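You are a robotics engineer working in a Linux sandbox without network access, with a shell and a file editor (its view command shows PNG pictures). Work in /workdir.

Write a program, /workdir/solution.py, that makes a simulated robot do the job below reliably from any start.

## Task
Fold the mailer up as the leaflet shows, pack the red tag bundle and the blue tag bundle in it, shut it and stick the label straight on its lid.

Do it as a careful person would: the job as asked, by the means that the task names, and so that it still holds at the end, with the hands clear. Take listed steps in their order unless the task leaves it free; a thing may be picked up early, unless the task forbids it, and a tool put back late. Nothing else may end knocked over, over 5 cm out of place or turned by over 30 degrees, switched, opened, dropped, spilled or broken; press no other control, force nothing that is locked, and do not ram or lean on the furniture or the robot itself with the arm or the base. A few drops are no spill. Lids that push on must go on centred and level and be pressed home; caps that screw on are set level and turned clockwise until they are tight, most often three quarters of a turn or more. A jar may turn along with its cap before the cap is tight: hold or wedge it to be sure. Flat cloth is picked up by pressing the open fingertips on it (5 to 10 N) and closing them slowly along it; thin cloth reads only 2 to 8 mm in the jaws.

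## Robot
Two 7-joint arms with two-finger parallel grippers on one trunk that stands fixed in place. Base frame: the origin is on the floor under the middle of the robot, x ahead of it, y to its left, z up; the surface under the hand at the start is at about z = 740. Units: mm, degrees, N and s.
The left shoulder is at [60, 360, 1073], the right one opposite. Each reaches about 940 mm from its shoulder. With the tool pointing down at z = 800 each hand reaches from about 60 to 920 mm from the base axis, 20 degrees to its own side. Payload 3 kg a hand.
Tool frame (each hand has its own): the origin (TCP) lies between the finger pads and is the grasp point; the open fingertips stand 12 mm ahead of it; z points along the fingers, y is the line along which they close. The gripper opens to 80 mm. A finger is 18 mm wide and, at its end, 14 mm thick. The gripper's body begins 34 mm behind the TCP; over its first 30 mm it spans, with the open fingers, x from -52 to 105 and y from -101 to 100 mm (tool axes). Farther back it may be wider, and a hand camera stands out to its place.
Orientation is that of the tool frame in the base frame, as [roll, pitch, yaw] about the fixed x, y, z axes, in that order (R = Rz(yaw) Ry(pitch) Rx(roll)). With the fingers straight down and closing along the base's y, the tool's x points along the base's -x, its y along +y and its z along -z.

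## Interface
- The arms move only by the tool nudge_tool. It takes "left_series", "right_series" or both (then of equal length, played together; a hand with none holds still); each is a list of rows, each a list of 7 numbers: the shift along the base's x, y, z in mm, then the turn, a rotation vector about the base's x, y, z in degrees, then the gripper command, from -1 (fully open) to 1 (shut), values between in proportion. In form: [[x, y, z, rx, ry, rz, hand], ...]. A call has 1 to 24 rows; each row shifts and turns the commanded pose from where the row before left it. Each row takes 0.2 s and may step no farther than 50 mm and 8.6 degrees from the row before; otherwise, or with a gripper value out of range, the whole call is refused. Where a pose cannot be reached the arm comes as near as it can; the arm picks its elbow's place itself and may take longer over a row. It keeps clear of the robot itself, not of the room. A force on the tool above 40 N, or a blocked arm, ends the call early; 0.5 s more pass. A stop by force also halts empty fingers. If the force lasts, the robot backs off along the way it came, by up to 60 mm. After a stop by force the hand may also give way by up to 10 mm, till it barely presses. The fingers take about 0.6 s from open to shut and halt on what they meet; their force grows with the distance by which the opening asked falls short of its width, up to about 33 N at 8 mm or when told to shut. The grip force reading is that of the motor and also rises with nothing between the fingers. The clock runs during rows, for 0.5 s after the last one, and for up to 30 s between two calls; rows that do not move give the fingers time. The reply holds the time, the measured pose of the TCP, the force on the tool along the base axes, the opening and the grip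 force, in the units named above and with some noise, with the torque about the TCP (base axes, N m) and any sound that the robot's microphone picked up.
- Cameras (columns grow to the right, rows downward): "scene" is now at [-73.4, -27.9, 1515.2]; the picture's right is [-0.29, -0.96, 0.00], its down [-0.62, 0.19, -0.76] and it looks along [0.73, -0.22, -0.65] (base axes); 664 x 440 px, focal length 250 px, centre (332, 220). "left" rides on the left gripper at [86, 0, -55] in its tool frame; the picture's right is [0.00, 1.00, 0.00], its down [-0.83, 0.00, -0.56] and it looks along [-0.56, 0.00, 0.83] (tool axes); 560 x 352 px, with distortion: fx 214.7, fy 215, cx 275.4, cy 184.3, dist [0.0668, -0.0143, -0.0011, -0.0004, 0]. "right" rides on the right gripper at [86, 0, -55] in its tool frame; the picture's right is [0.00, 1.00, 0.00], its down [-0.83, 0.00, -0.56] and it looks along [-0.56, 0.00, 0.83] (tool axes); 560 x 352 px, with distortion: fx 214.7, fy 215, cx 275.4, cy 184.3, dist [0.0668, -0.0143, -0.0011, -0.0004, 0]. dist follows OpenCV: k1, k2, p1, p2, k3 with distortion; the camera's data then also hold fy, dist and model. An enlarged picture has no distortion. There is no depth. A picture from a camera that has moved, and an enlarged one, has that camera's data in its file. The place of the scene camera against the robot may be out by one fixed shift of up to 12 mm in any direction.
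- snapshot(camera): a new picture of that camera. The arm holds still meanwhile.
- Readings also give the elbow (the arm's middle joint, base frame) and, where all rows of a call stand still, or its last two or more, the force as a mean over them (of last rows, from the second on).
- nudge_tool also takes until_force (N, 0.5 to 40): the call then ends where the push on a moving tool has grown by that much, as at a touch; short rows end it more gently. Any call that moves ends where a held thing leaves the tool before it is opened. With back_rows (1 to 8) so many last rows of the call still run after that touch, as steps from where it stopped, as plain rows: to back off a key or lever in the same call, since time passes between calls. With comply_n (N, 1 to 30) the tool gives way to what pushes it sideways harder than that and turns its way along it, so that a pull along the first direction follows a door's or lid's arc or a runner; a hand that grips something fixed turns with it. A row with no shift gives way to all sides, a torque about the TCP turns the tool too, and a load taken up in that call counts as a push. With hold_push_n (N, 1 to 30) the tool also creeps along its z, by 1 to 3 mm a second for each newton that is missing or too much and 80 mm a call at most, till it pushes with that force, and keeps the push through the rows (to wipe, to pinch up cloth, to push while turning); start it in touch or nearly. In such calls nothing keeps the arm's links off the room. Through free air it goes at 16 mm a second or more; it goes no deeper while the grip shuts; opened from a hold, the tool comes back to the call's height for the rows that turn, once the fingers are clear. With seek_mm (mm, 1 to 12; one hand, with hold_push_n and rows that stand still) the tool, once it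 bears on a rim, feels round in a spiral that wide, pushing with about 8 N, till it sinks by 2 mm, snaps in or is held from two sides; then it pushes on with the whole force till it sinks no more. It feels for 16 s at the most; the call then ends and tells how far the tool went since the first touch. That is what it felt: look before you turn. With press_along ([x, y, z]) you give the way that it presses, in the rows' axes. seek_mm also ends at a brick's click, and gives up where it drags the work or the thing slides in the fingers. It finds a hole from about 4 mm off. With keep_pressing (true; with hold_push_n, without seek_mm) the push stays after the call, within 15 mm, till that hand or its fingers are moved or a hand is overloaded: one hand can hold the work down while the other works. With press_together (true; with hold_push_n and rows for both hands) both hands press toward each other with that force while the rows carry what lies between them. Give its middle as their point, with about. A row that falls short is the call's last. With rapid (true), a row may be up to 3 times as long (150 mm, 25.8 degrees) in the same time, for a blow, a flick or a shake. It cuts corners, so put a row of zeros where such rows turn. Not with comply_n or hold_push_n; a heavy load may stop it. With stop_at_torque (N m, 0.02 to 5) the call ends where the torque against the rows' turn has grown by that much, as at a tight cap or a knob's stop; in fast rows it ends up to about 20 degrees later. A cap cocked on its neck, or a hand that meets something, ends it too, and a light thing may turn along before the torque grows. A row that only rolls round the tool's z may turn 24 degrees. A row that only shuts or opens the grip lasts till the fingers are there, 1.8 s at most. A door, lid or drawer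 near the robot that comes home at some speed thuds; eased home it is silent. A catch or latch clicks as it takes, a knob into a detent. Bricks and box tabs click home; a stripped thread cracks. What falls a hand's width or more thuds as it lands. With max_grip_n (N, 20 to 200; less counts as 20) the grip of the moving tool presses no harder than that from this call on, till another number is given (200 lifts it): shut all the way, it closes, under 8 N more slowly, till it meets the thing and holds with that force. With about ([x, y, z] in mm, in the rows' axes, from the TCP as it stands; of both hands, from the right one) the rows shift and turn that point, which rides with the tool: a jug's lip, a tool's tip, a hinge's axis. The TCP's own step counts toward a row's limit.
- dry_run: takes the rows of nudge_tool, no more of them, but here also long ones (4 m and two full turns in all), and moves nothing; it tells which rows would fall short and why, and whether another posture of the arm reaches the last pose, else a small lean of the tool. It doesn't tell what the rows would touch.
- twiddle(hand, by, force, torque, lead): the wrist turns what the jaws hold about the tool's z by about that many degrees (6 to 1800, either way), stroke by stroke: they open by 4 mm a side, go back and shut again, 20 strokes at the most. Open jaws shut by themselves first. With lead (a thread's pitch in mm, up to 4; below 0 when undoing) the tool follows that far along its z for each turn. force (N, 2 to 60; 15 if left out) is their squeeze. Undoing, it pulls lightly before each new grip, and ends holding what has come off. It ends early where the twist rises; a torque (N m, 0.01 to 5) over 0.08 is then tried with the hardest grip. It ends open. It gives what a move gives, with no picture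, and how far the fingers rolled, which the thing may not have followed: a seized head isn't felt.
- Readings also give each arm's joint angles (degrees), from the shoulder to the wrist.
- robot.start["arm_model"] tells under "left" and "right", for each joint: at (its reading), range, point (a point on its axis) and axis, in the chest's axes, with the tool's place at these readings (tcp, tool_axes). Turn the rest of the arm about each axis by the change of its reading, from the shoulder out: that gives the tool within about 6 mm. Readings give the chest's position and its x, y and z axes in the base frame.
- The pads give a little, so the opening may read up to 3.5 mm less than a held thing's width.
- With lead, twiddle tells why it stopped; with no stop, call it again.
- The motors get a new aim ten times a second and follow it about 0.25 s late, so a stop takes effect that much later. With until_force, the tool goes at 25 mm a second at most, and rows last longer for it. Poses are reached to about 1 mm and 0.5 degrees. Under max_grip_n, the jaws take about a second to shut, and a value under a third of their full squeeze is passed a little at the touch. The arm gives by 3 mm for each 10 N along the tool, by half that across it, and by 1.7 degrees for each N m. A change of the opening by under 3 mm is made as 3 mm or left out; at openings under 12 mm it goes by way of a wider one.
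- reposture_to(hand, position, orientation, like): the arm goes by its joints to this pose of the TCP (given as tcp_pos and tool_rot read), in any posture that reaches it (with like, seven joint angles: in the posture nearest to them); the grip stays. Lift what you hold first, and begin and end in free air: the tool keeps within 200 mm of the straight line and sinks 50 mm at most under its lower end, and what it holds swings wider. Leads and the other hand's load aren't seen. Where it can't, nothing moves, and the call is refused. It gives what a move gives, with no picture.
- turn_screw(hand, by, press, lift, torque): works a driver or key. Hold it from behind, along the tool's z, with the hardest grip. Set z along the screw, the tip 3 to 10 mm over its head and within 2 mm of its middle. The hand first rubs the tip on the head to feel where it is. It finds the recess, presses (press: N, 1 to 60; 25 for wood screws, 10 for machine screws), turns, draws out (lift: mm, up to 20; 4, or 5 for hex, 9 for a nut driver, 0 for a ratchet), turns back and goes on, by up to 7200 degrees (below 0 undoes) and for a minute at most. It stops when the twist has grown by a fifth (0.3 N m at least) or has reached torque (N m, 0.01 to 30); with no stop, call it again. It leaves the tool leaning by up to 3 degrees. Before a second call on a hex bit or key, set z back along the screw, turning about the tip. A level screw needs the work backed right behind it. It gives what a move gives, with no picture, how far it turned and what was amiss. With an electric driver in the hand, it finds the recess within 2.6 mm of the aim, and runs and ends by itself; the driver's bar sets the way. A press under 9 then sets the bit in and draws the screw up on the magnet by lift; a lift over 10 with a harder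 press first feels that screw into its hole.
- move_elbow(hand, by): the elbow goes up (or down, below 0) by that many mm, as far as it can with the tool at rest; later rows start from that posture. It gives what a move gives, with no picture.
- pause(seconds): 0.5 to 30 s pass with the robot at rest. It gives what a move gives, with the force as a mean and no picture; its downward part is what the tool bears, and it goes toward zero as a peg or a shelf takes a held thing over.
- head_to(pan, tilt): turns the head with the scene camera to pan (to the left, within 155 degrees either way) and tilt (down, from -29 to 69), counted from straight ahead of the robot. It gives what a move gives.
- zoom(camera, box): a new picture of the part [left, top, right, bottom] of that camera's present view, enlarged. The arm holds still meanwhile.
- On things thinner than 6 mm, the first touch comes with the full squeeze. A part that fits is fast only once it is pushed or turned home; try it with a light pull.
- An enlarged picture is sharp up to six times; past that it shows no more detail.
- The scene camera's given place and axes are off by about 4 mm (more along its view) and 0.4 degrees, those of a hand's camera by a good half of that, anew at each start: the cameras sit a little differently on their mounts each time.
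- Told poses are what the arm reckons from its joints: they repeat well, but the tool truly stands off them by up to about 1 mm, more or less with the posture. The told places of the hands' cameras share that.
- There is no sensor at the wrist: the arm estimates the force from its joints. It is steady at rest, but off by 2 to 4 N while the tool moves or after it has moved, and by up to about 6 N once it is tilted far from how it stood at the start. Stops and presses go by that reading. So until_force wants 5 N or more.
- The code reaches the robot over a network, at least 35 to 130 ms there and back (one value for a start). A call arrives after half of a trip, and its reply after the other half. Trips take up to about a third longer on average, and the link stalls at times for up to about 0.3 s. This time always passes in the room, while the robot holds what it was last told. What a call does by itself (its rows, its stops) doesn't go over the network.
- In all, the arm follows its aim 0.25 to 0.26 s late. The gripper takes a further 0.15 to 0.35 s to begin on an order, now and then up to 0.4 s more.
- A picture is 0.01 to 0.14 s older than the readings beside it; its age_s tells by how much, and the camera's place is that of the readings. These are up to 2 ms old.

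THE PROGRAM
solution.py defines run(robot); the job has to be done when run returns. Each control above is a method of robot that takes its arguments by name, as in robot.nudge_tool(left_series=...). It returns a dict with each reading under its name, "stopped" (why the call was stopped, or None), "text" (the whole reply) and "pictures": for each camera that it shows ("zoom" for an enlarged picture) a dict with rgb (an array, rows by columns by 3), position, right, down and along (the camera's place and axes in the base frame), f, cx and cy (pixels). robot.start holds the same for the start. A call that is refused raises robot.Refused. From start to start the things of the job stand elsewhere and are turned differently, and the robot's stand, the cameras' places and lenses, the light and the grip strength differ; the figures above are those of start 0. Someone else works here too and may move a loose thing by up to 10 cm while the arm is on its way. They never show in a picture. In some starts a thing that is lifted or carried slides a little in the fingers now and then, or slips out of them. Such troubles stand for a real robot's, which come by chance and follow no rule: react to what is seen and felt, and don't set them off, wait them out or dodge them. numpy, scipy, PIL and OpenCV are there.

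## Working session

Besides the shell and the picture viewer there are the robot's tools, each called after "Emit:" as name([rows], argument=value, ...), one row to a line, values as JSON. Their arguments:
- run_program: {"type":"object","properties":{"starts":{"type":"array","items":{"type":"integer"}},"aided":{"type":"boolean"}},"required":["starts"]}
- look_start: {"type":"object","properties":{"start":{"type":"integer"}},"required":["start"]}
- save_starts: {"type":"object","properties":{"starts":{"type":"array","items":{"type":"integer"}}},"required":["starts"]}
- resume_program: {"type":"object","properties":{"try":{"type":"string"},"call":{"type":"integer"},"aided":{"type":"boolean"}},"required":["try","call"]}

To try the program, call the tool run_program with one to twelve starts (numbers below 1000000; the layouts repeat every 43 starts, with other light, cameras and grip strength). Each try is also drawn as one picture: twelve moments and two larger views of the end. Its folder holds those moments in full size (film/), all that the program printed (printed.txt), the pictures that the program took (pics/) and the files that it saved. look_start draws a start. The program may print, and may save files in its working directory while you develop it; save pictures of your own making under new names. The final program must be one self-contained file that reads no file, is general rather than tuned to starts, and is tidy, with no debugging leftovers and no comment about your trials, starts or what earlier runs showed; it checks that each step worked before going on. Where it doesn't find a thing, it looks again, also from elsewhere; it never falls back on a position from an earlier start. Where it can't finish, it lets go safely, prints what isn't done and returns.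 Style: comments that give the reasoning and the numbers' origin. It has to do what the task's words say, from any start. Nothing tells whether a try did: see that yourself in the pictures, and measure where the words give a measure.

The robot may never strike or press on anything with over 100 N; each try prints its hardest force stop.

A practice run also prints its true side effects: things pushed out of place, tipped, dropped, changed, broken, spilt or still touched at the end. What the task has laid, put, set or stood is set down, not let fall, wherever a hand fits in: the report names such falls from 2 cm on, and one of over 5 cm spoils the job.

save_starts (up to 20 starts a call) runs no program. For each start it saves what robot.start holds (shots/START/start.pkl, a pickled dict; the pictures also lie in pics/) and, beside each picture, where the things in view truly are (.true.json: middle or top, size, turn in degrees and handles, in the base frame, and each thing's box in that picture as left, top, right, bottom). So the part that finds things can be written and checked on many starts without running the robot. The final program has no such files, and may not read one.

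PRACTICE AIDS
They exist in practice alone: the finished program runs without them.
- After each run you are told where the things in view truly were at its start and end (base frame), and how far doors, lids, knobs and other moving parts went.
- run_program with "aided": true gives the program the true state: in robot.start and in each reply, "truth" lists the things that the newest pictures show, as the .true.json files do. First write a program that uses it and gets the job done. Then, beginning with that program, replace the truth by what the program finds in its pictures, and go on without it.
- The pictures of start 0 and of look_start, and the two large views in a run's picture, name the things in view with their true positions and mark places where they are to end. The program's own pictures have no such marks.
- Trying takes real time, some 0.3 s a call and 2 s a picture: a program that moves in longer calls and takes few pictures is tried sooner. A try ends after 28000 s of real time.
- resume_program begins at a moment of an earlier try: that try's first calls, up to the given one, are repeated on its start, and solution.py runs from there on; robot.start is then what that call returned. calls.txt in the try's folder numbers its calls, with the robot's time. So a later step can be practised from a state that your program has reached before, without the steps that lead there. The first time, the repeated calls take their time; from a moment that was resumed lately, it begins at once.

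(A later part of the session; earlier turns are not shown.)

Emit:
run_program(starts=[308,269,273,277,279,286], aided=true)

```text
start 308: the program ran to its end; ended at 776 s after 378 calls; force stops 1, the hardest at 40 N; side effects: none; picture: runs/218_start308/film.png
truly, at the start (base frame, mm): mailer middle [459.0, -136.0, 741.0], turned -71.0 degrees; red tag bundle middle [502.0, 280.0, 748.0], turned -11.0 degrees; mailer inside top [463.0, -135.0, 743.0], turned -71.0 degrees; blue tag bundle middle [687.0, 122.0, 748.0], turned -141.0 degrees; label middle [555.0, -459.0, 815.0], turned -71.0 degrees; mailer left lid wing middle [584.0, 9.0, 741.0], turned to 0.0 degrees (shut 90.0, open 0.0); mailer left back ear middle [502.0, -7.0, 741.0], turned to 0.0 degrees (shut 90.0, open 0.0); mailer left inner wall middle [402.0, 35.0, 741.0], turned to 0.0 degrees (shut 90.0, open 0.0); mailer left wall top middle [412.0, 5.0, 741.0], turned to 0.0 degrees (shut 90.0, open 0.0); mailer right front ear middle [417.0, -265.0, 741.0], turned to -0.0 degrees (shut 90.0, open 0.0); head plate middle [540.0, 447.0, 758.0], turned 0.0 degrees; mailer right wall top middle [506.0, -277.0, 741.0], turned to 0.0 degrees (shut 90.0, open 0.0); mailer right outer wall middle [496.0, -247.0, 741.0], turned to -0.0 degrees (shut 90.0, open 0.0); mailer left outer wall middle [422.0, -25.0, 741.0], turned to -0.0 degrees (shut 90.0, open 0.0); mailer right inner wall middle [516.0, -307.0, 741.0], turned to 0.0 degrees (shut 90.0, open 0.0); mailer front wall middle [381.0, -162.0, 741.0], turned to 0.0 degrees (shut 90.0, open 0.0)
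truly, at the end (base frame, mm): mailer middle [562.0, -28.0, 741.0], turned -104.0 degrees; red tag bundle middle [559.0, -65.0, 751.0], turned -16.0 degrees; mailer inside top [566.0, -29.0, 743.0], turned -104.0 degrees; blue tag bundle middle [573.0, -12.0, 751.0], turned -14.0 degrees; label middle [557.0, -48.0, 798.0], turned -104.0 degrees; head plate middle [540.0, 447.0, 758.0], turned 0.0 degrees; stripper plate middle [540.0, 525.0, 756.0], turned 0.0 degrees; label feeder middle [593.0, -446.0, 777.0], turned -71.0 degrees; plate rest middle [540.0, 486.0, 746.0], turned -90.0 degrees; stop pin middle [620.0, 620.0, 788.0], turned -90.0 degrees; punch block middle [575.0, 620.0, 762.0], turned -90.0 degrees; stop pin middle [665.0, 620.0, 788.0], turned -90.0 degrees; mailer right wall top middle [541.0, -111.0, 799.0], turned to 88.2 degrees (shut 90.0, open 0.0); mailer right outer wall middle [540.0, -114.0, 770.0], turned to 89.5 degrees (shut 90.0, open 0.0); mailer right front ear middle [512.0, -103.0, 769.0], turned to 89.5 degrees (shut 90.0, open 0.0); mailer right lid wing middle [544.0, -103.0, 775.0], turned to 88.9 degrees (shut 90.0, open 0.0)
truly, parts that move: mailer left lid wing turns from 90 (shut) to 0 (open) degrees: 0 at the start, -1.4 to 160.8 on the way, 89.5 at the end; mailer left back ear turns from 90 (shut) to 0 (open) degrees: 0 at the start, -1.2 to 136.6 on the way, 89.5 at the end; mailer left inner wall turns from 90 (shut) to 0 (open) degrees: 0 at the start, -1.6 to 111.1 on the way, 89.9 at the end; mailer left wall top turns from 90 (shut) to 0 (open) degrees: 0 at the start, -2 to 99.3 on the way, 89.3 at the end; mailer right front ear turns from 90 (shut) to 0 (open) degrees: -0 at the start, -67.9 to 144.4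 on the way, 89.5 at the end; mailer right wall top turns from 90 (shut) to 0 (open) degrees: 0 at the start, -1.3 to 96.9 on the way, 88.2 at the end; mailer right outer wall turns from 90 (shut) to 0 (open) degrees: -0 at the start, -4.6 to 90.4 on the way, 89.5 at the end; mailer left outer wall turns from 90 (shut) to 0 (open) degrees: -0 at the start, -5.6 to 90.4 on the way, 89.5 at the end
   !327 row 10 (left hand): F passed its limit at 40 N (the readings are from after the stop); 
END lid 91.5 label 20.9,-0.9,0.2 [796.0, 800.0]

start 269: the program ran to its end; ended at 742 s after 338 calls; force stops 0; side effects: none; picture: runs/218_start269/film.png
truly, at the start (base frame, mm): mailer middle [530.0, -202.0, 741.0], turned -71.0 degrees; red tag bundle middle [472.0, 177.0, 748.0], turned -171.0 degrees; mailer inside top [534.0, -200.0, 743.0], turned -71.0 degrees; blue tag bundle middle [695.0, 124.0, 748.0], turned 130.0 degrees; label middle [686.0, -556.0, 815.0], turned -75.0 degrees; mailer left inner wall middle [471.0, -32.0, 741.0], turned to 0.0 degrees (shut 90.0, open 0.0); mailer left wall top middle [481.0, -61.0, 741.0], turned to 0.0 degrees (shut 90.0, open 0.0); mailer left outer wall middle [492.0, -91.0, 741.0], turned to -0.0 degrees (shut 90.0, open 0.0); mailer left back ear middle [571.0, -73.0, 741.0], turned to 0.0 degrees (shut 90.0, open 0.0); mailer right front ear middle [490.0, -331.0, 741.0], turned to -0.0 degrees (shut 90.0, open 0.0); mailer front wall middle [453.0, -229.0, 741.0], turned to 0.0 degrees (shut 90.0, open 0.0); mailer right outer wall middle [569.0, -312.0, 741.0], turned to -0.0 degrees (shut 90.0, open 0.0); mailer left front ear middle [418.0, -126.0, 741.0], turned to -0.0 degrees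 (shut 90.0, open 0.0); mailer right wall top middle [580.0, -342.0, 741.0], turned to 0.0 degrees (shut 90.0, open 0.0); mailer left lid wing middle [653.0, -55.0, 741.0], turned to 0.0 degrees (shut 90.0, open 0.0); mailer right inner wall middle [590.0, -372.0, 741.0], turned to 0.0 degrees (shut 90.0, open 0.0)
truly, at the end (base frame, mm): mailer middle [591.0, -52.0, 741.0], turned -110.0 degrees; red tag bundle middle [585.0, -81.0, 751.0], turned 160.0 degrees; mailer inside top [595.0, -54.0, 743.0], turned -110.0 degrees; blue tag bundle middle [605.0, -26.0, 751.0], turned 160.0 degrees; label middle [584.0, -70.0, 799.0], turned -110.0 degrees; hole punch middle [535.0, 520.0, 770.0], turned -90.0 degrees; hole punch middle [580.0, 520.0, 770.0], turned -90.0 degrees; hole punch middle [625.0, 520.0, 770.0], turned -90.0 degrees; stripper plate middle [590.0, 425.0, 756.0], turned 0.0 degrees; punch block middle [625.0, 520.0, 762.0], turned -90.0 degrees; stop pin middle [670.0, 520.0, 788.0], turned -90.0 degrees; plate rest middle [590.0, 386.0, 746.0], turned -90.0 degrees; head plate middle [590.0, 347.0, 758.0], turned 0.0 degrees; mailer right wall top middle [562.0, -133.0, 799.0], turned to 89.5 degrees (shut 90.0, open 0.0); stop pin middle [715.0, 520.0, 788.0], turned -90.0 degrees; mailer right outer wall middle [561.0, -136.0, 770.0], turned to 89.5 degrees (shut 90.0, open 0.0)
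truly, parts that move: mailer left inner wall turns from 90 (shut) to 0 (open) degrees: 0 at the start, -2.2 to 103.5 on the way, 88.7 at the end; mailer left wall top turns from 90 (shut) to 0 (open) degrees: 0 at the start, -2.7 to 99.3 on the way, 90.6 at the end; mailer left outer wall turns from 90 (shut) to 0 (open) degrees: -0 at the start, -5.9 to 90.4 on the way, 89.5 at the end; mailer left back ear turns from 90 (shut) to 0 (open) degrees: 0 at the start, -1.1 to 130.8 on the way, 89.5 at the end; mailer right front ear turns from 90 (shut) to 0 (open) degrees: -0 at the start, -73.1 to 150.1 on the way, 89.5 at the end; mailer front wall turns from 90 (shut) to 0 (open) degrees: 0 at the start, 0 to 161.3 on the way, 89.4 at the end; mailer right outer wall turns from 90 (shut) to 0 (open) degrees: -0 at the start, -6 to 90.4 on the way, 89.5 at the end; mailer left front ear turns from 90 (shut) to 0 (open) degrees: -0 at the start, -73.1 to 148.8 on the way, 89.5 at the end
END lid 91.5 label 18.4,-0.8,-0.0 [797.0, 800.0]

start 273: the program ran to its end; ended at 731 s after 341 calls; force stops 0; side effects: none; picture: runs/218_start273/film.png
truly, at the start (base frame, mm): mailer middle [495.0, -106.0, 741.0], turned -112.0 degrees; red tag bundle middle [471.0, 216.0, 748.0], turned -68.0 degrees; mailer inside top [499.0, -107.0, 743.0], turned -112.0 degrees; blue tag bundle middle [621.0, 164.0, 748.0], turned -43.0 degrees; label middle [668.0, -434.0, 815.0], turned -115.0 degrees; mailer right back ear middle [531.0, -236.0, 741.0], turned to 0.0 degrees (shut 90.0, open 0.0); mailer right lid wing middle [612.0, -257.0, 741.0], turned to 0.0 degrees (shut 90.0, open 0.0); mailer right inner wall middle [429.0, -273.0, 741.0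], turned to 0.0 degrees (shut 90.0, open 0.0); mailer right wall top middle [441.0, -244.0, 741.0], turned to 0.0 degrees (shut 90.0, open 0.0); mailer right outer wall middle [452.0, -214.0, 741.0], turned to -0.0 degrees (shut 90.0, open 0.0); mailer back wall middle [572.0, -136.0, 741.0], turned to -0.0 degrees (shut 90.0, open 0.0); mailer lid middle [647.0, -166.0, 741.0], turned to -0.0 degrees (shut 90.0, open 0.0); mailer left inner wall middle [562.0, 62.0, 741.0], turned to 0.0 degrees (shut 90.0, open 0.0); label feeder middle [705.0, -451.0, 777.0], turned -115.0 degrees; mailer left wall top middle [550.0, 33.0, 741.0], turned to 0.0 degrees (shut 90.0, open 0.0); mailer right front ear middle [380.0, -177.0, 741.0], turned to -0.0 degrees (shut 90.0, open 0.0)
truly, at the end (base frame, mm): mailer middle [532.0, -51.0, 741.0], turned -109.0 degrees; red tag bundle middle [527.0, -80.0, 751.0], turned -20.0 degrees; mailer inside top [536.0, -52.0, 743.0], turned -109.0 degrees; blue tag bundle middle [547.0, -25.0, 751.0], turned -19.0 degrees; label middle [526.0, -70.0, 798.0], turned -109.0 degrees; head plate middle [540.0, 447.0, 758.0], turned 0.0 degrees; stripper plate middle [540.0, 525.0, 756.0], turned 0.0 degrees; plate rest middle [540.0, 486.0, 746.0], turned -90.0 degrees; stop pin middle [620.0, 620.0, 788.0], turned -90.0 degrees; punch block middle [575.0, 620.0, 762.0], turned -90.0 degrees; mailer right wall top middle [504.0, -131.0, 799.0], turned to 89.1 degrees (shut 90.0, open 0.0); stop pin middle [665.0, 620.0, 788.0], turned -90.0 degrees; mailer right outer wall middle [503.0, -135.0, 770.0], turned to 89.5 degrees (shut 90.0, open 0.0); mailer right back ear middle [532.0, -141.0, 768.0], turned to 89.5 degrees (shut 90.0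, open 0.0); label feeder middle [705.0, -451.0, 777.0], turned -115.0 degrees; mailer right lid wing middle [507.0, -124.0, 775.0], turned to 88.9 degrees (shut 90.0, open 0.0)
truly, parts that move: mailer right back ear turns from 90 (shut) to 0 (open) degrees: 0 at the start, -6.7 to 125.8 on the way, 89.5 at the end; mailer right lid wing turns from 90 (shut) to 0 (open) degrees: 0 at the start, -1.3 to 155.4 on the way, 88.9 at the end; mailer right inner wall turns from 90 (shut) to 0 (open) degrees: 0 at the start, -2 to 101.5 on the way, 90.2 at the end; mailer right wall top turns from 90 (shut) to 0 (open) degrees: 0 at the start, -2.4 to 95 on the way, 89.1 at the end; mailer right outer wall turns from 90 (shut) to 0 (open) degrees: -0 at the start, -5.5 to 90.4 on the way, 89.5 at the end; mailer back wall turns from 90 (shut) to 0 (open) degrees: -0 at the start, -0 to 91.3 on the way, 91 at the end; mailer lid turns from 90 (shut) to 0 (open) degrees: -0 at the start, -47 to 91.5 on the way, 91.5 at the end; mailer left inner wall turns from 90 (shut) to 0 (open) degrees: 0 at the start, -2.2 to 108 on the way, 89.5 at the end
END lid 91.5 label 19.9,0.5,0.1 [796.0, 800.0]

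start 277: the program ran to its end; ended at 834 s after 396 calls; force stops 2, the hardest at 40 N; side effects: none; picture: runs/218_start277/film.png
truly, at the start (base frame, mm): mailer middle [513.0, -107.0, 741.0], turned -99.0 degrees; red tag bundle middle [701.0, 250.0, 748.0], turned -53.0 degrees; mailer inside top [517.0, -108.0, 743.0], turned -99.0 degrees; blue tag bundle middle [696.0, 105.0, 748.0], turned 29.0 degrees; label middle [675.0, -418.0, 815.0], turned -94.0 degrees; mailer left inner wall middle [542.0, 70.0, 741.0], turned to 0.0 degrees (shut 90.0, open 0.0); mailer left wall top middle [537.0, 39.0, 741.0], turned to 0.0 degrees (shut 90.0, open 0.0); mailer right outer wall middle [494.0, -223.0, 741.0], turned to -0.0 degrees (shut 90.0, open 0.0); mailer right wall top middle [489.0, -254.0, 741.0], turned to 0.0 degrees (shut 90.0, open 0.0); mailer right back ear middle [576.0, -228.0, 741.0], turned to 0.0 degrees (shut 90.0, open 0.0); mailer right inner wall middle [484.0, -285.0, 741.0], turned to 0.0 degrees (shut 90.0, open 0.0); mailer right front ear middle [415.0, -202.0, 741.0], turned to -0.0 degrees (shut 90.0, open 0.0); mailer left outer wall middle [532.0, 8.0, 741.0], turned to -0.0 degrees (shut 90.0, open 0.0); mailer left back ear middle [610.0, -13.0, 741.0], turned to 0.0 degrees (shut 90.0, open 0.0); mailer back wall middle [594.0, -121.0, 741.0], turned to -0.0 degrees (shut 90.0, open 0.0); mailer right lid wing middle [659.0, -230.0, 741.0], turned to 0.0 degrees (shut 90.0, open 0.0)
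truly, at the end (base frame, mm): mailer middle [588.0, -53.0, 741.0], turned -111.0 degrees; red tag bundle middle [582.0, -84.0, 751.0], turned -22.0 degrees; blue tag bundle middle [603.0, -31.0, 751.0], turned 159.0 degrees; label middle [581.0, -69.0, 798.0], turned -111.0 degrees; head plate middle [590.0, 447.0, 758.0], turned 0.0 degrees; stripper plate middle [590.0, 525.0, 756.0], turned 0.0 degrees; plate rest middle [590.0, 486.0, 746.0], turned -90.0 degrees; hole punch middle [625.0, 620.0, 770.0], turned -90.0 degrees; mailer right wall top middle [557.0, -132.0, 799.0], turned to 88.6 degrees (shut 90.0, open 0.0); punch block middle [625.0, 620.0, 762.0], turned -90.0 degrees; stop pin middle [670.0, 620.0, 788.0], turned -90.0 degrees; label feeder middle [716.0, -420.0, 777.0], turned -94.0 degrees; mailer right outer wall middle [556.0, -135.0, 770.0], turned to 89.5 degrees (shut 90.0, open 0.0); mailer right lid wing middle [561.0, -125.0, 775.0], turned to 88.9 degrees (shut 90.0, open 0.0); mailer right inner wall middle [558.0, -129.0, 771.0], turned to 90.7 degrees (shut 90.0, open 0.0); stop pin middle [715.0, 620.0, 788.0], turned -90.0 degrees
truly, parts that move: mailer left inner wall turns from 90 (shut) to 0 (open) degrees: 0 at the start, -1.5 to 110.3 on the way, 88.7 at the end; mailer left wall top turns from 90 (shut) to 0 (open) degrees: 0 at the start, -1.8 to 99.3 on the way, 90.6 at the end; mailer right outer wall turns from 90 (shut) to 0 (open) degrees: -0 at the start, -5.5 to 90.4 on the way, 89.5 at the end; mailer right wall top turns from 90 (shut) to 0 (open) degrees: 0 at the start, -2.3 to 99.2 on the way, 88.6 at the end; mailer right back ear turns from 90 (shut) to 0 (open) degrees: 0 at the start, -7.5 to 135.5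 on the way, 89.5 at the end; mailer right inner wall turns from 90 (shut) to 0 (open) degrees: 0 at the start, -1.9 to 100.5 on the way, 90.7 at the end; mailer right front ear turns from 90 (shut) to 0 (open) degrees: -0 at the start, -70.4 to 151.8 on the way, 89.5 at the end; mailer left outer wall turns from 90 (shut) to 0 (open) degrees: -0 at the start, -4.7 to 90.4 on the way, 89.5 at the end
   !206 row 10 (left hand): F passed its limit at 40 N (the readings are from after the stop); 
END lid 91.5 label 17.4,-0.7,0.3 [796.0, 800.0]

start 279: the program ran to its end; ended at 772 s after 372 calls; force stops 0; side effects: none; picture: runs/218_start279/film.png
truly, at the start (base frame, mm): mailer middle [592.0, -59.0, 741.0], turned -55.0 degrees; red tag bundle middle [517.0, 330.0, 748.0], turned 54.0 degrees; mailer inside top [595.0, -56.0, 743.0], turned -55.0 degrees; blue tag bundle middle [534.0, 224.0, 748.0], turned -152.0 degrees; label middle [560.0, -411.0, 815.0], turned -80.0 degrees; mailer left inner wall middle [490.0, 90.0, 741.0], turned to 0.0 degrees (shut 90.0, open 0.0); head plate middle [590.0, 497.0, 758.0], turned 0.0 degrees; mailer right front ear middle [587.0, -194.0, 741.0], turned to -0.0 degrees (shut 90.0, open 0.0); mailer left back ear middle [597.0, 77.0, 741.0], turned to 0.0 degrees (shut 90.0, open 0.0); mailer left wall top middle [507.0, 64.0, 741.0], turned to 0.0 degrees (shut 90.0, open 0.0); mailer left lid wing middle [671.0, 115.0, 741.0], turned to 0.0 degrees (shut 90.0, open 0.0); label feeder middle [600.0, -405.0, 777.0], turned -80.0 degrees; mailer front wall middle [524.0, -105.0, 741.0], turned to 0.0 degrees (shut 90.0, open 0.0); mailer left outer wall middle [525.0, 38.0, 741.0],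 turned to -0.0 degrees (shut 90.0, open 0.0); plate rest middle [590.0, 536.0, 746.0], turned -90.0 degrees; mailer right outer wall middle [659.0, -155.0, 741.0], turned to -0.0 degrees (shut 90.0, open 0.0)
truly, at the end (base frame, mm): mailer middle [588.0, -46.0, 741.0], turned -107.0 degrees; red tag bundle middle [584.0, -78.0, 751.0], turned 162.0 degrees; mailer inside top [592.0, -47.0, 743.0], turned -107.0 degrees; blue tag bundle middle [603.0, -19.0, 751.0], turned 163.0 degrees; label middle [584.0, -67.0, 798.0], turned -109.0 degrees; label feeder middle [600.0, -405.0, 777.0], turned -80.0 degrees; head plate middle [590.0, 497.0, 758.0], turned 0.0 degrees; plate rest middle [590.0, 536.0, 746.0], turned -90.0 degrees; stripper plate middle [590.0, 575.0, 756.0], turned 0.0 degrees; mailer right wall top middle [563.0, -127.0, 799.0], turned to 86.9 degrees (shut 90.0, open 0.0); mailer right outer wall middle [562.0, -131.0, 770.0], turned to 89.5 degrees (shut 90.0, open 0.0); mailer right front ear middle [534.0, -118.0, 769.0], turned to 89.5 degrees (shut 90.0, open 0.0); punch block middle [625.0, 670.0, 762.0], turned -90.0 degrees; mailer right lid wing middle [566.0, -120.0, 775.0], turned to 88.9 degrees (shut 90.0, open 0.0); mailer right inner wall middle [564.0, -124.0, 771.0], turned to 92.3 degrees (shut 90.0, open 0.0); mailer right back ear middle [591.0, -136.0, 768.0], turned to 89.5 degrees (shut 90.0, open 0.0)
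truly, parts that move: mailer left inner wall turns from 90 (shut) to 0 (open) degrees: 0 at the start, -1.4 to 100.2 on the way, 89.5 at the end; mailer right front ear turns from 90 (shut) to 0 (open) degrees: -0 at the start, -65 to 138.6 on the way, 89.5 at the end; mailer left back ear turns from 90 (shut) to 0 (open) degrees: 0 at the start, -1.3 to 140.7 on the way, 89.5 at the end; mailer left wall top turns from 90 (shut) to 0 (open) degrees: 0 at the start, -1.8 to 99.3 on the way, 89.8 at the end; mailer left lid wing turns from 90 (shut) to 0 (open) degrees: 0 at the start, -1.3 to 157.1 on the way, 89 at the end; mailer front wall turns from 90 (shut) to 0 (open) degrees: 0 at the start, 0 to 159.3 on the way, 89.4 at the end; mailer left outer wall turns from 90 (shut) to 0 (open) degrees: -0 at the start, -6.8 to 90.5 on the way, 89.5 at the end; mailer right outer wall turns from 90 (shut) to 0 (open) degrees: -0 at the start, -4.8 to 90.4 on the way, 89.5 at the end
END lid 91.5 label 21.5,1.5,-1.5 [796.0, 800.0]

start 286: the program ran to its end; ended at 732 s after 352 calls; force stops 0; side effects: none; picture: runs/218_start286/film.png
truly, at the start (base frame, mm): mailer middle [503.0, -114.0, 741.0], turned -146.0 degrees; red tag bundle middle [615.0, 179.0, 748.0], turned 125.0 degrees; mailer inside top [505.0, -117.0, 743.0], turned -146.0 degrees; blue tag bundle middle [448.0, 304.0, 748.0], turned 102.0 degrees; label middle [506.0, -463.0, 815.0], turned -108.0 degrees; mailer left front ear middle [548.0, 14.0, 741.0], turned to -0.0 degrees (shut 90.0, open 0.0); mailer right lid wing middle [514.0, -305.0, 741.0], turned to 0.0 degrees (shut 90.0, open 0.0); mailer right back ear middle [458.0, -242.0, 741.0], turned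 to 0.0 degrees (shut 90.0, open 0.0); mailer back wall middle [549.0, -183.0, 741.0], turned to -0.0 degrees (shut 90.0, open 0.0); mailer lid middle [595.0, -250.0, 741.0], turned to -0.0 degrees (shut 90.0, open 0.0); mailer left wall top middle [626.0, -31.0, 741.0], turned to 0.0 degrees (shut 90.0, open 0.0); mailer left inner wall middle [652.0, -13.0, 741.0], turned to 0.0 degrees (shut 90.0, open 0.0); mailer front wall middle [457.0, -46.0, 741.0], turned to 0.0 degrees (shut 90.0, open 0.0); mailer left outer wall middle [600.0, -49.0, 741.0], turned to -0.0 degrees (shut 90.0, open 0.0); mailer right outer wall middle [406.0, -180.0, 741.0], turned to -0.0 degrees (shut 90.0, open 0.0); mailer right wall top middle [380.0, -198.0, 741.0], turned to 0.0 degrees (shut 90.0, open 0.0)
truly, at the end (base frame, mm): mailer middle [584.0, -56.0, 741.0], turned -107.0 degrees; red tag bundle middle [580.0, -86.0, 751.0], turned 162.0 degrees; mailer inside top [588.0, -58.0, 743.0], turned -107.0 degrees; blue tag bundle middle [599.0, -28.0, 751.0], turned 163.0 degrees; label middle [578.0, -74.0, 798.0], turned -107.0 degrees; head plate middle [540.0, 447.0, 758.0], turned 0.0 degrees; label feeder middle [545.0, -475.0, 777.0], turned -108.0 degrees; stripper plate middle [540.0, 525.0, 756.0], turned 0.0 degrees; plate rest middle [540.0, 486.0, 746.0], turned -90.0 degrees; stop pin middle [620.0, 620.0, 788.0], turned -90.0 degrees; punch block middle [575.0, 620.0, 762.0], turned -90.0 degrees; mailer right wall top middle [559.0, -138.0, 799.0], turned to 89.4 degrees (shut 90.0, open 0.0); stop pin middle [665.0, 620.0, 788.0], turned -90.0 degrees; mailer right outer wall middle [558.0, -141.0, 770.0], turned to 89.5 degrees (shut 90.0, open 0.0);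 mailer right front ear middle [530.0, -129.0, 769.0], turned to 89.5 degrees (shut 90.0, open 0.0); mailer right lid wing middle [562.0, -131.0, 775.0], turned to 88.9 degrees (shut 90.0, open 0.0)
truly, parts that move: mailer left front ear turns from 90 (shut) to 0 (open) degrees: -0 at the start, -66.9 to 148.6 on the way, 89.5 at the end; mailer right lid wing turns from 90 (shut) to 0 (open) degrees: 0 at the start, -1.4 to 156.1 on the way, 88.9 at the end; mailer right back ear turns from 90 (shut) to 0 (open) degrees: 0 at the start, -7.1 to 133.7 on the way, 89.5 at the end; mailer back wall turns from 90 (shut) to 0 (open) degrees: -0 at the start, -0 to 91.3 on the way, 91 at the end; mailer lid turns from 90 (shut) to 0 (open) degrees: -0 at the start, -47.6 to 91.5 on the way, 91.5 at the end; mailer left wall top turns from 90 (shut) to 0 (open) degrees: 0 at the start, -3 to 99.3 on the way, 90 at the end; mailer left inner wall turns from 90 (shut) to 0 (open) degrees: 0 at the start, -2.5 to 98.8 on the way, 89.3 at the end; mailer front wall turns from 90 (shut) to 0 (open) degrees: 0 at the start, 0 to 159.9 on the way, 89.3 at the end
END lid 91.5 label 18.3,-1.6,0.3 [796.0, 800.0]
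```

```bash
cd /workdir; grep -B7 -A6 '!327' runs/218_start308/log.txt | cut -c1-150; sed -n '320,331p' runs/218_start308/calls.txt | tr '\n' ';'
```

```text
306 put_back
312 wing r
  316 measure r err -0.5,-0.3,-0.3 n227 b0.00 RW~89 LW~90 L~-14 | BW=90 FW=90 LLW=90 LWT=89 L=-12 RFE=90 RIW=91 RLW=89 ROW=90 RWT=88 TF=58
317 put_back
317 set_wings
  320 unmoved r True
321 anchor
   !327 row 10 (left hand): F passed its limit at 40 N (the readings are from after the stop); 
334 shut 90
  338 find_label -1.6,-0.6,0.0
348 take_label q [ -11.    3.    1.  148. -120.   31.    7.]
  351 measure l err -0.9,1.1,0.1 n226 b0.00  | BW=91 FW=89 LWT=89 L=92 RBE=90 RFE=90 RIW=91 RLW=89 ROW=90 RWT=88 TF=88
  352 sight_label (-2.9, -8.5) turned -1.4 n52 [ 44.  -8. -20. 153.  67.  36. -32.] [ 101. -359. 1397.]
  355 unmoved r True
320 639.1 s snapshot;321 641.2 s nudge_tool;322 643.1 s reposture_to;323 647.0 s nudge_tool;324 648.9 s nudge_tool;325 652.5 s nudge_tool;326 654.5 s nudge_tool;327 657.0 s nudge_tool;328 659.6 s nudge_tool;329 660.4 s nudge_tool;330 663.7 s nudge_tool;331 665.1 s nudge_tool;
```

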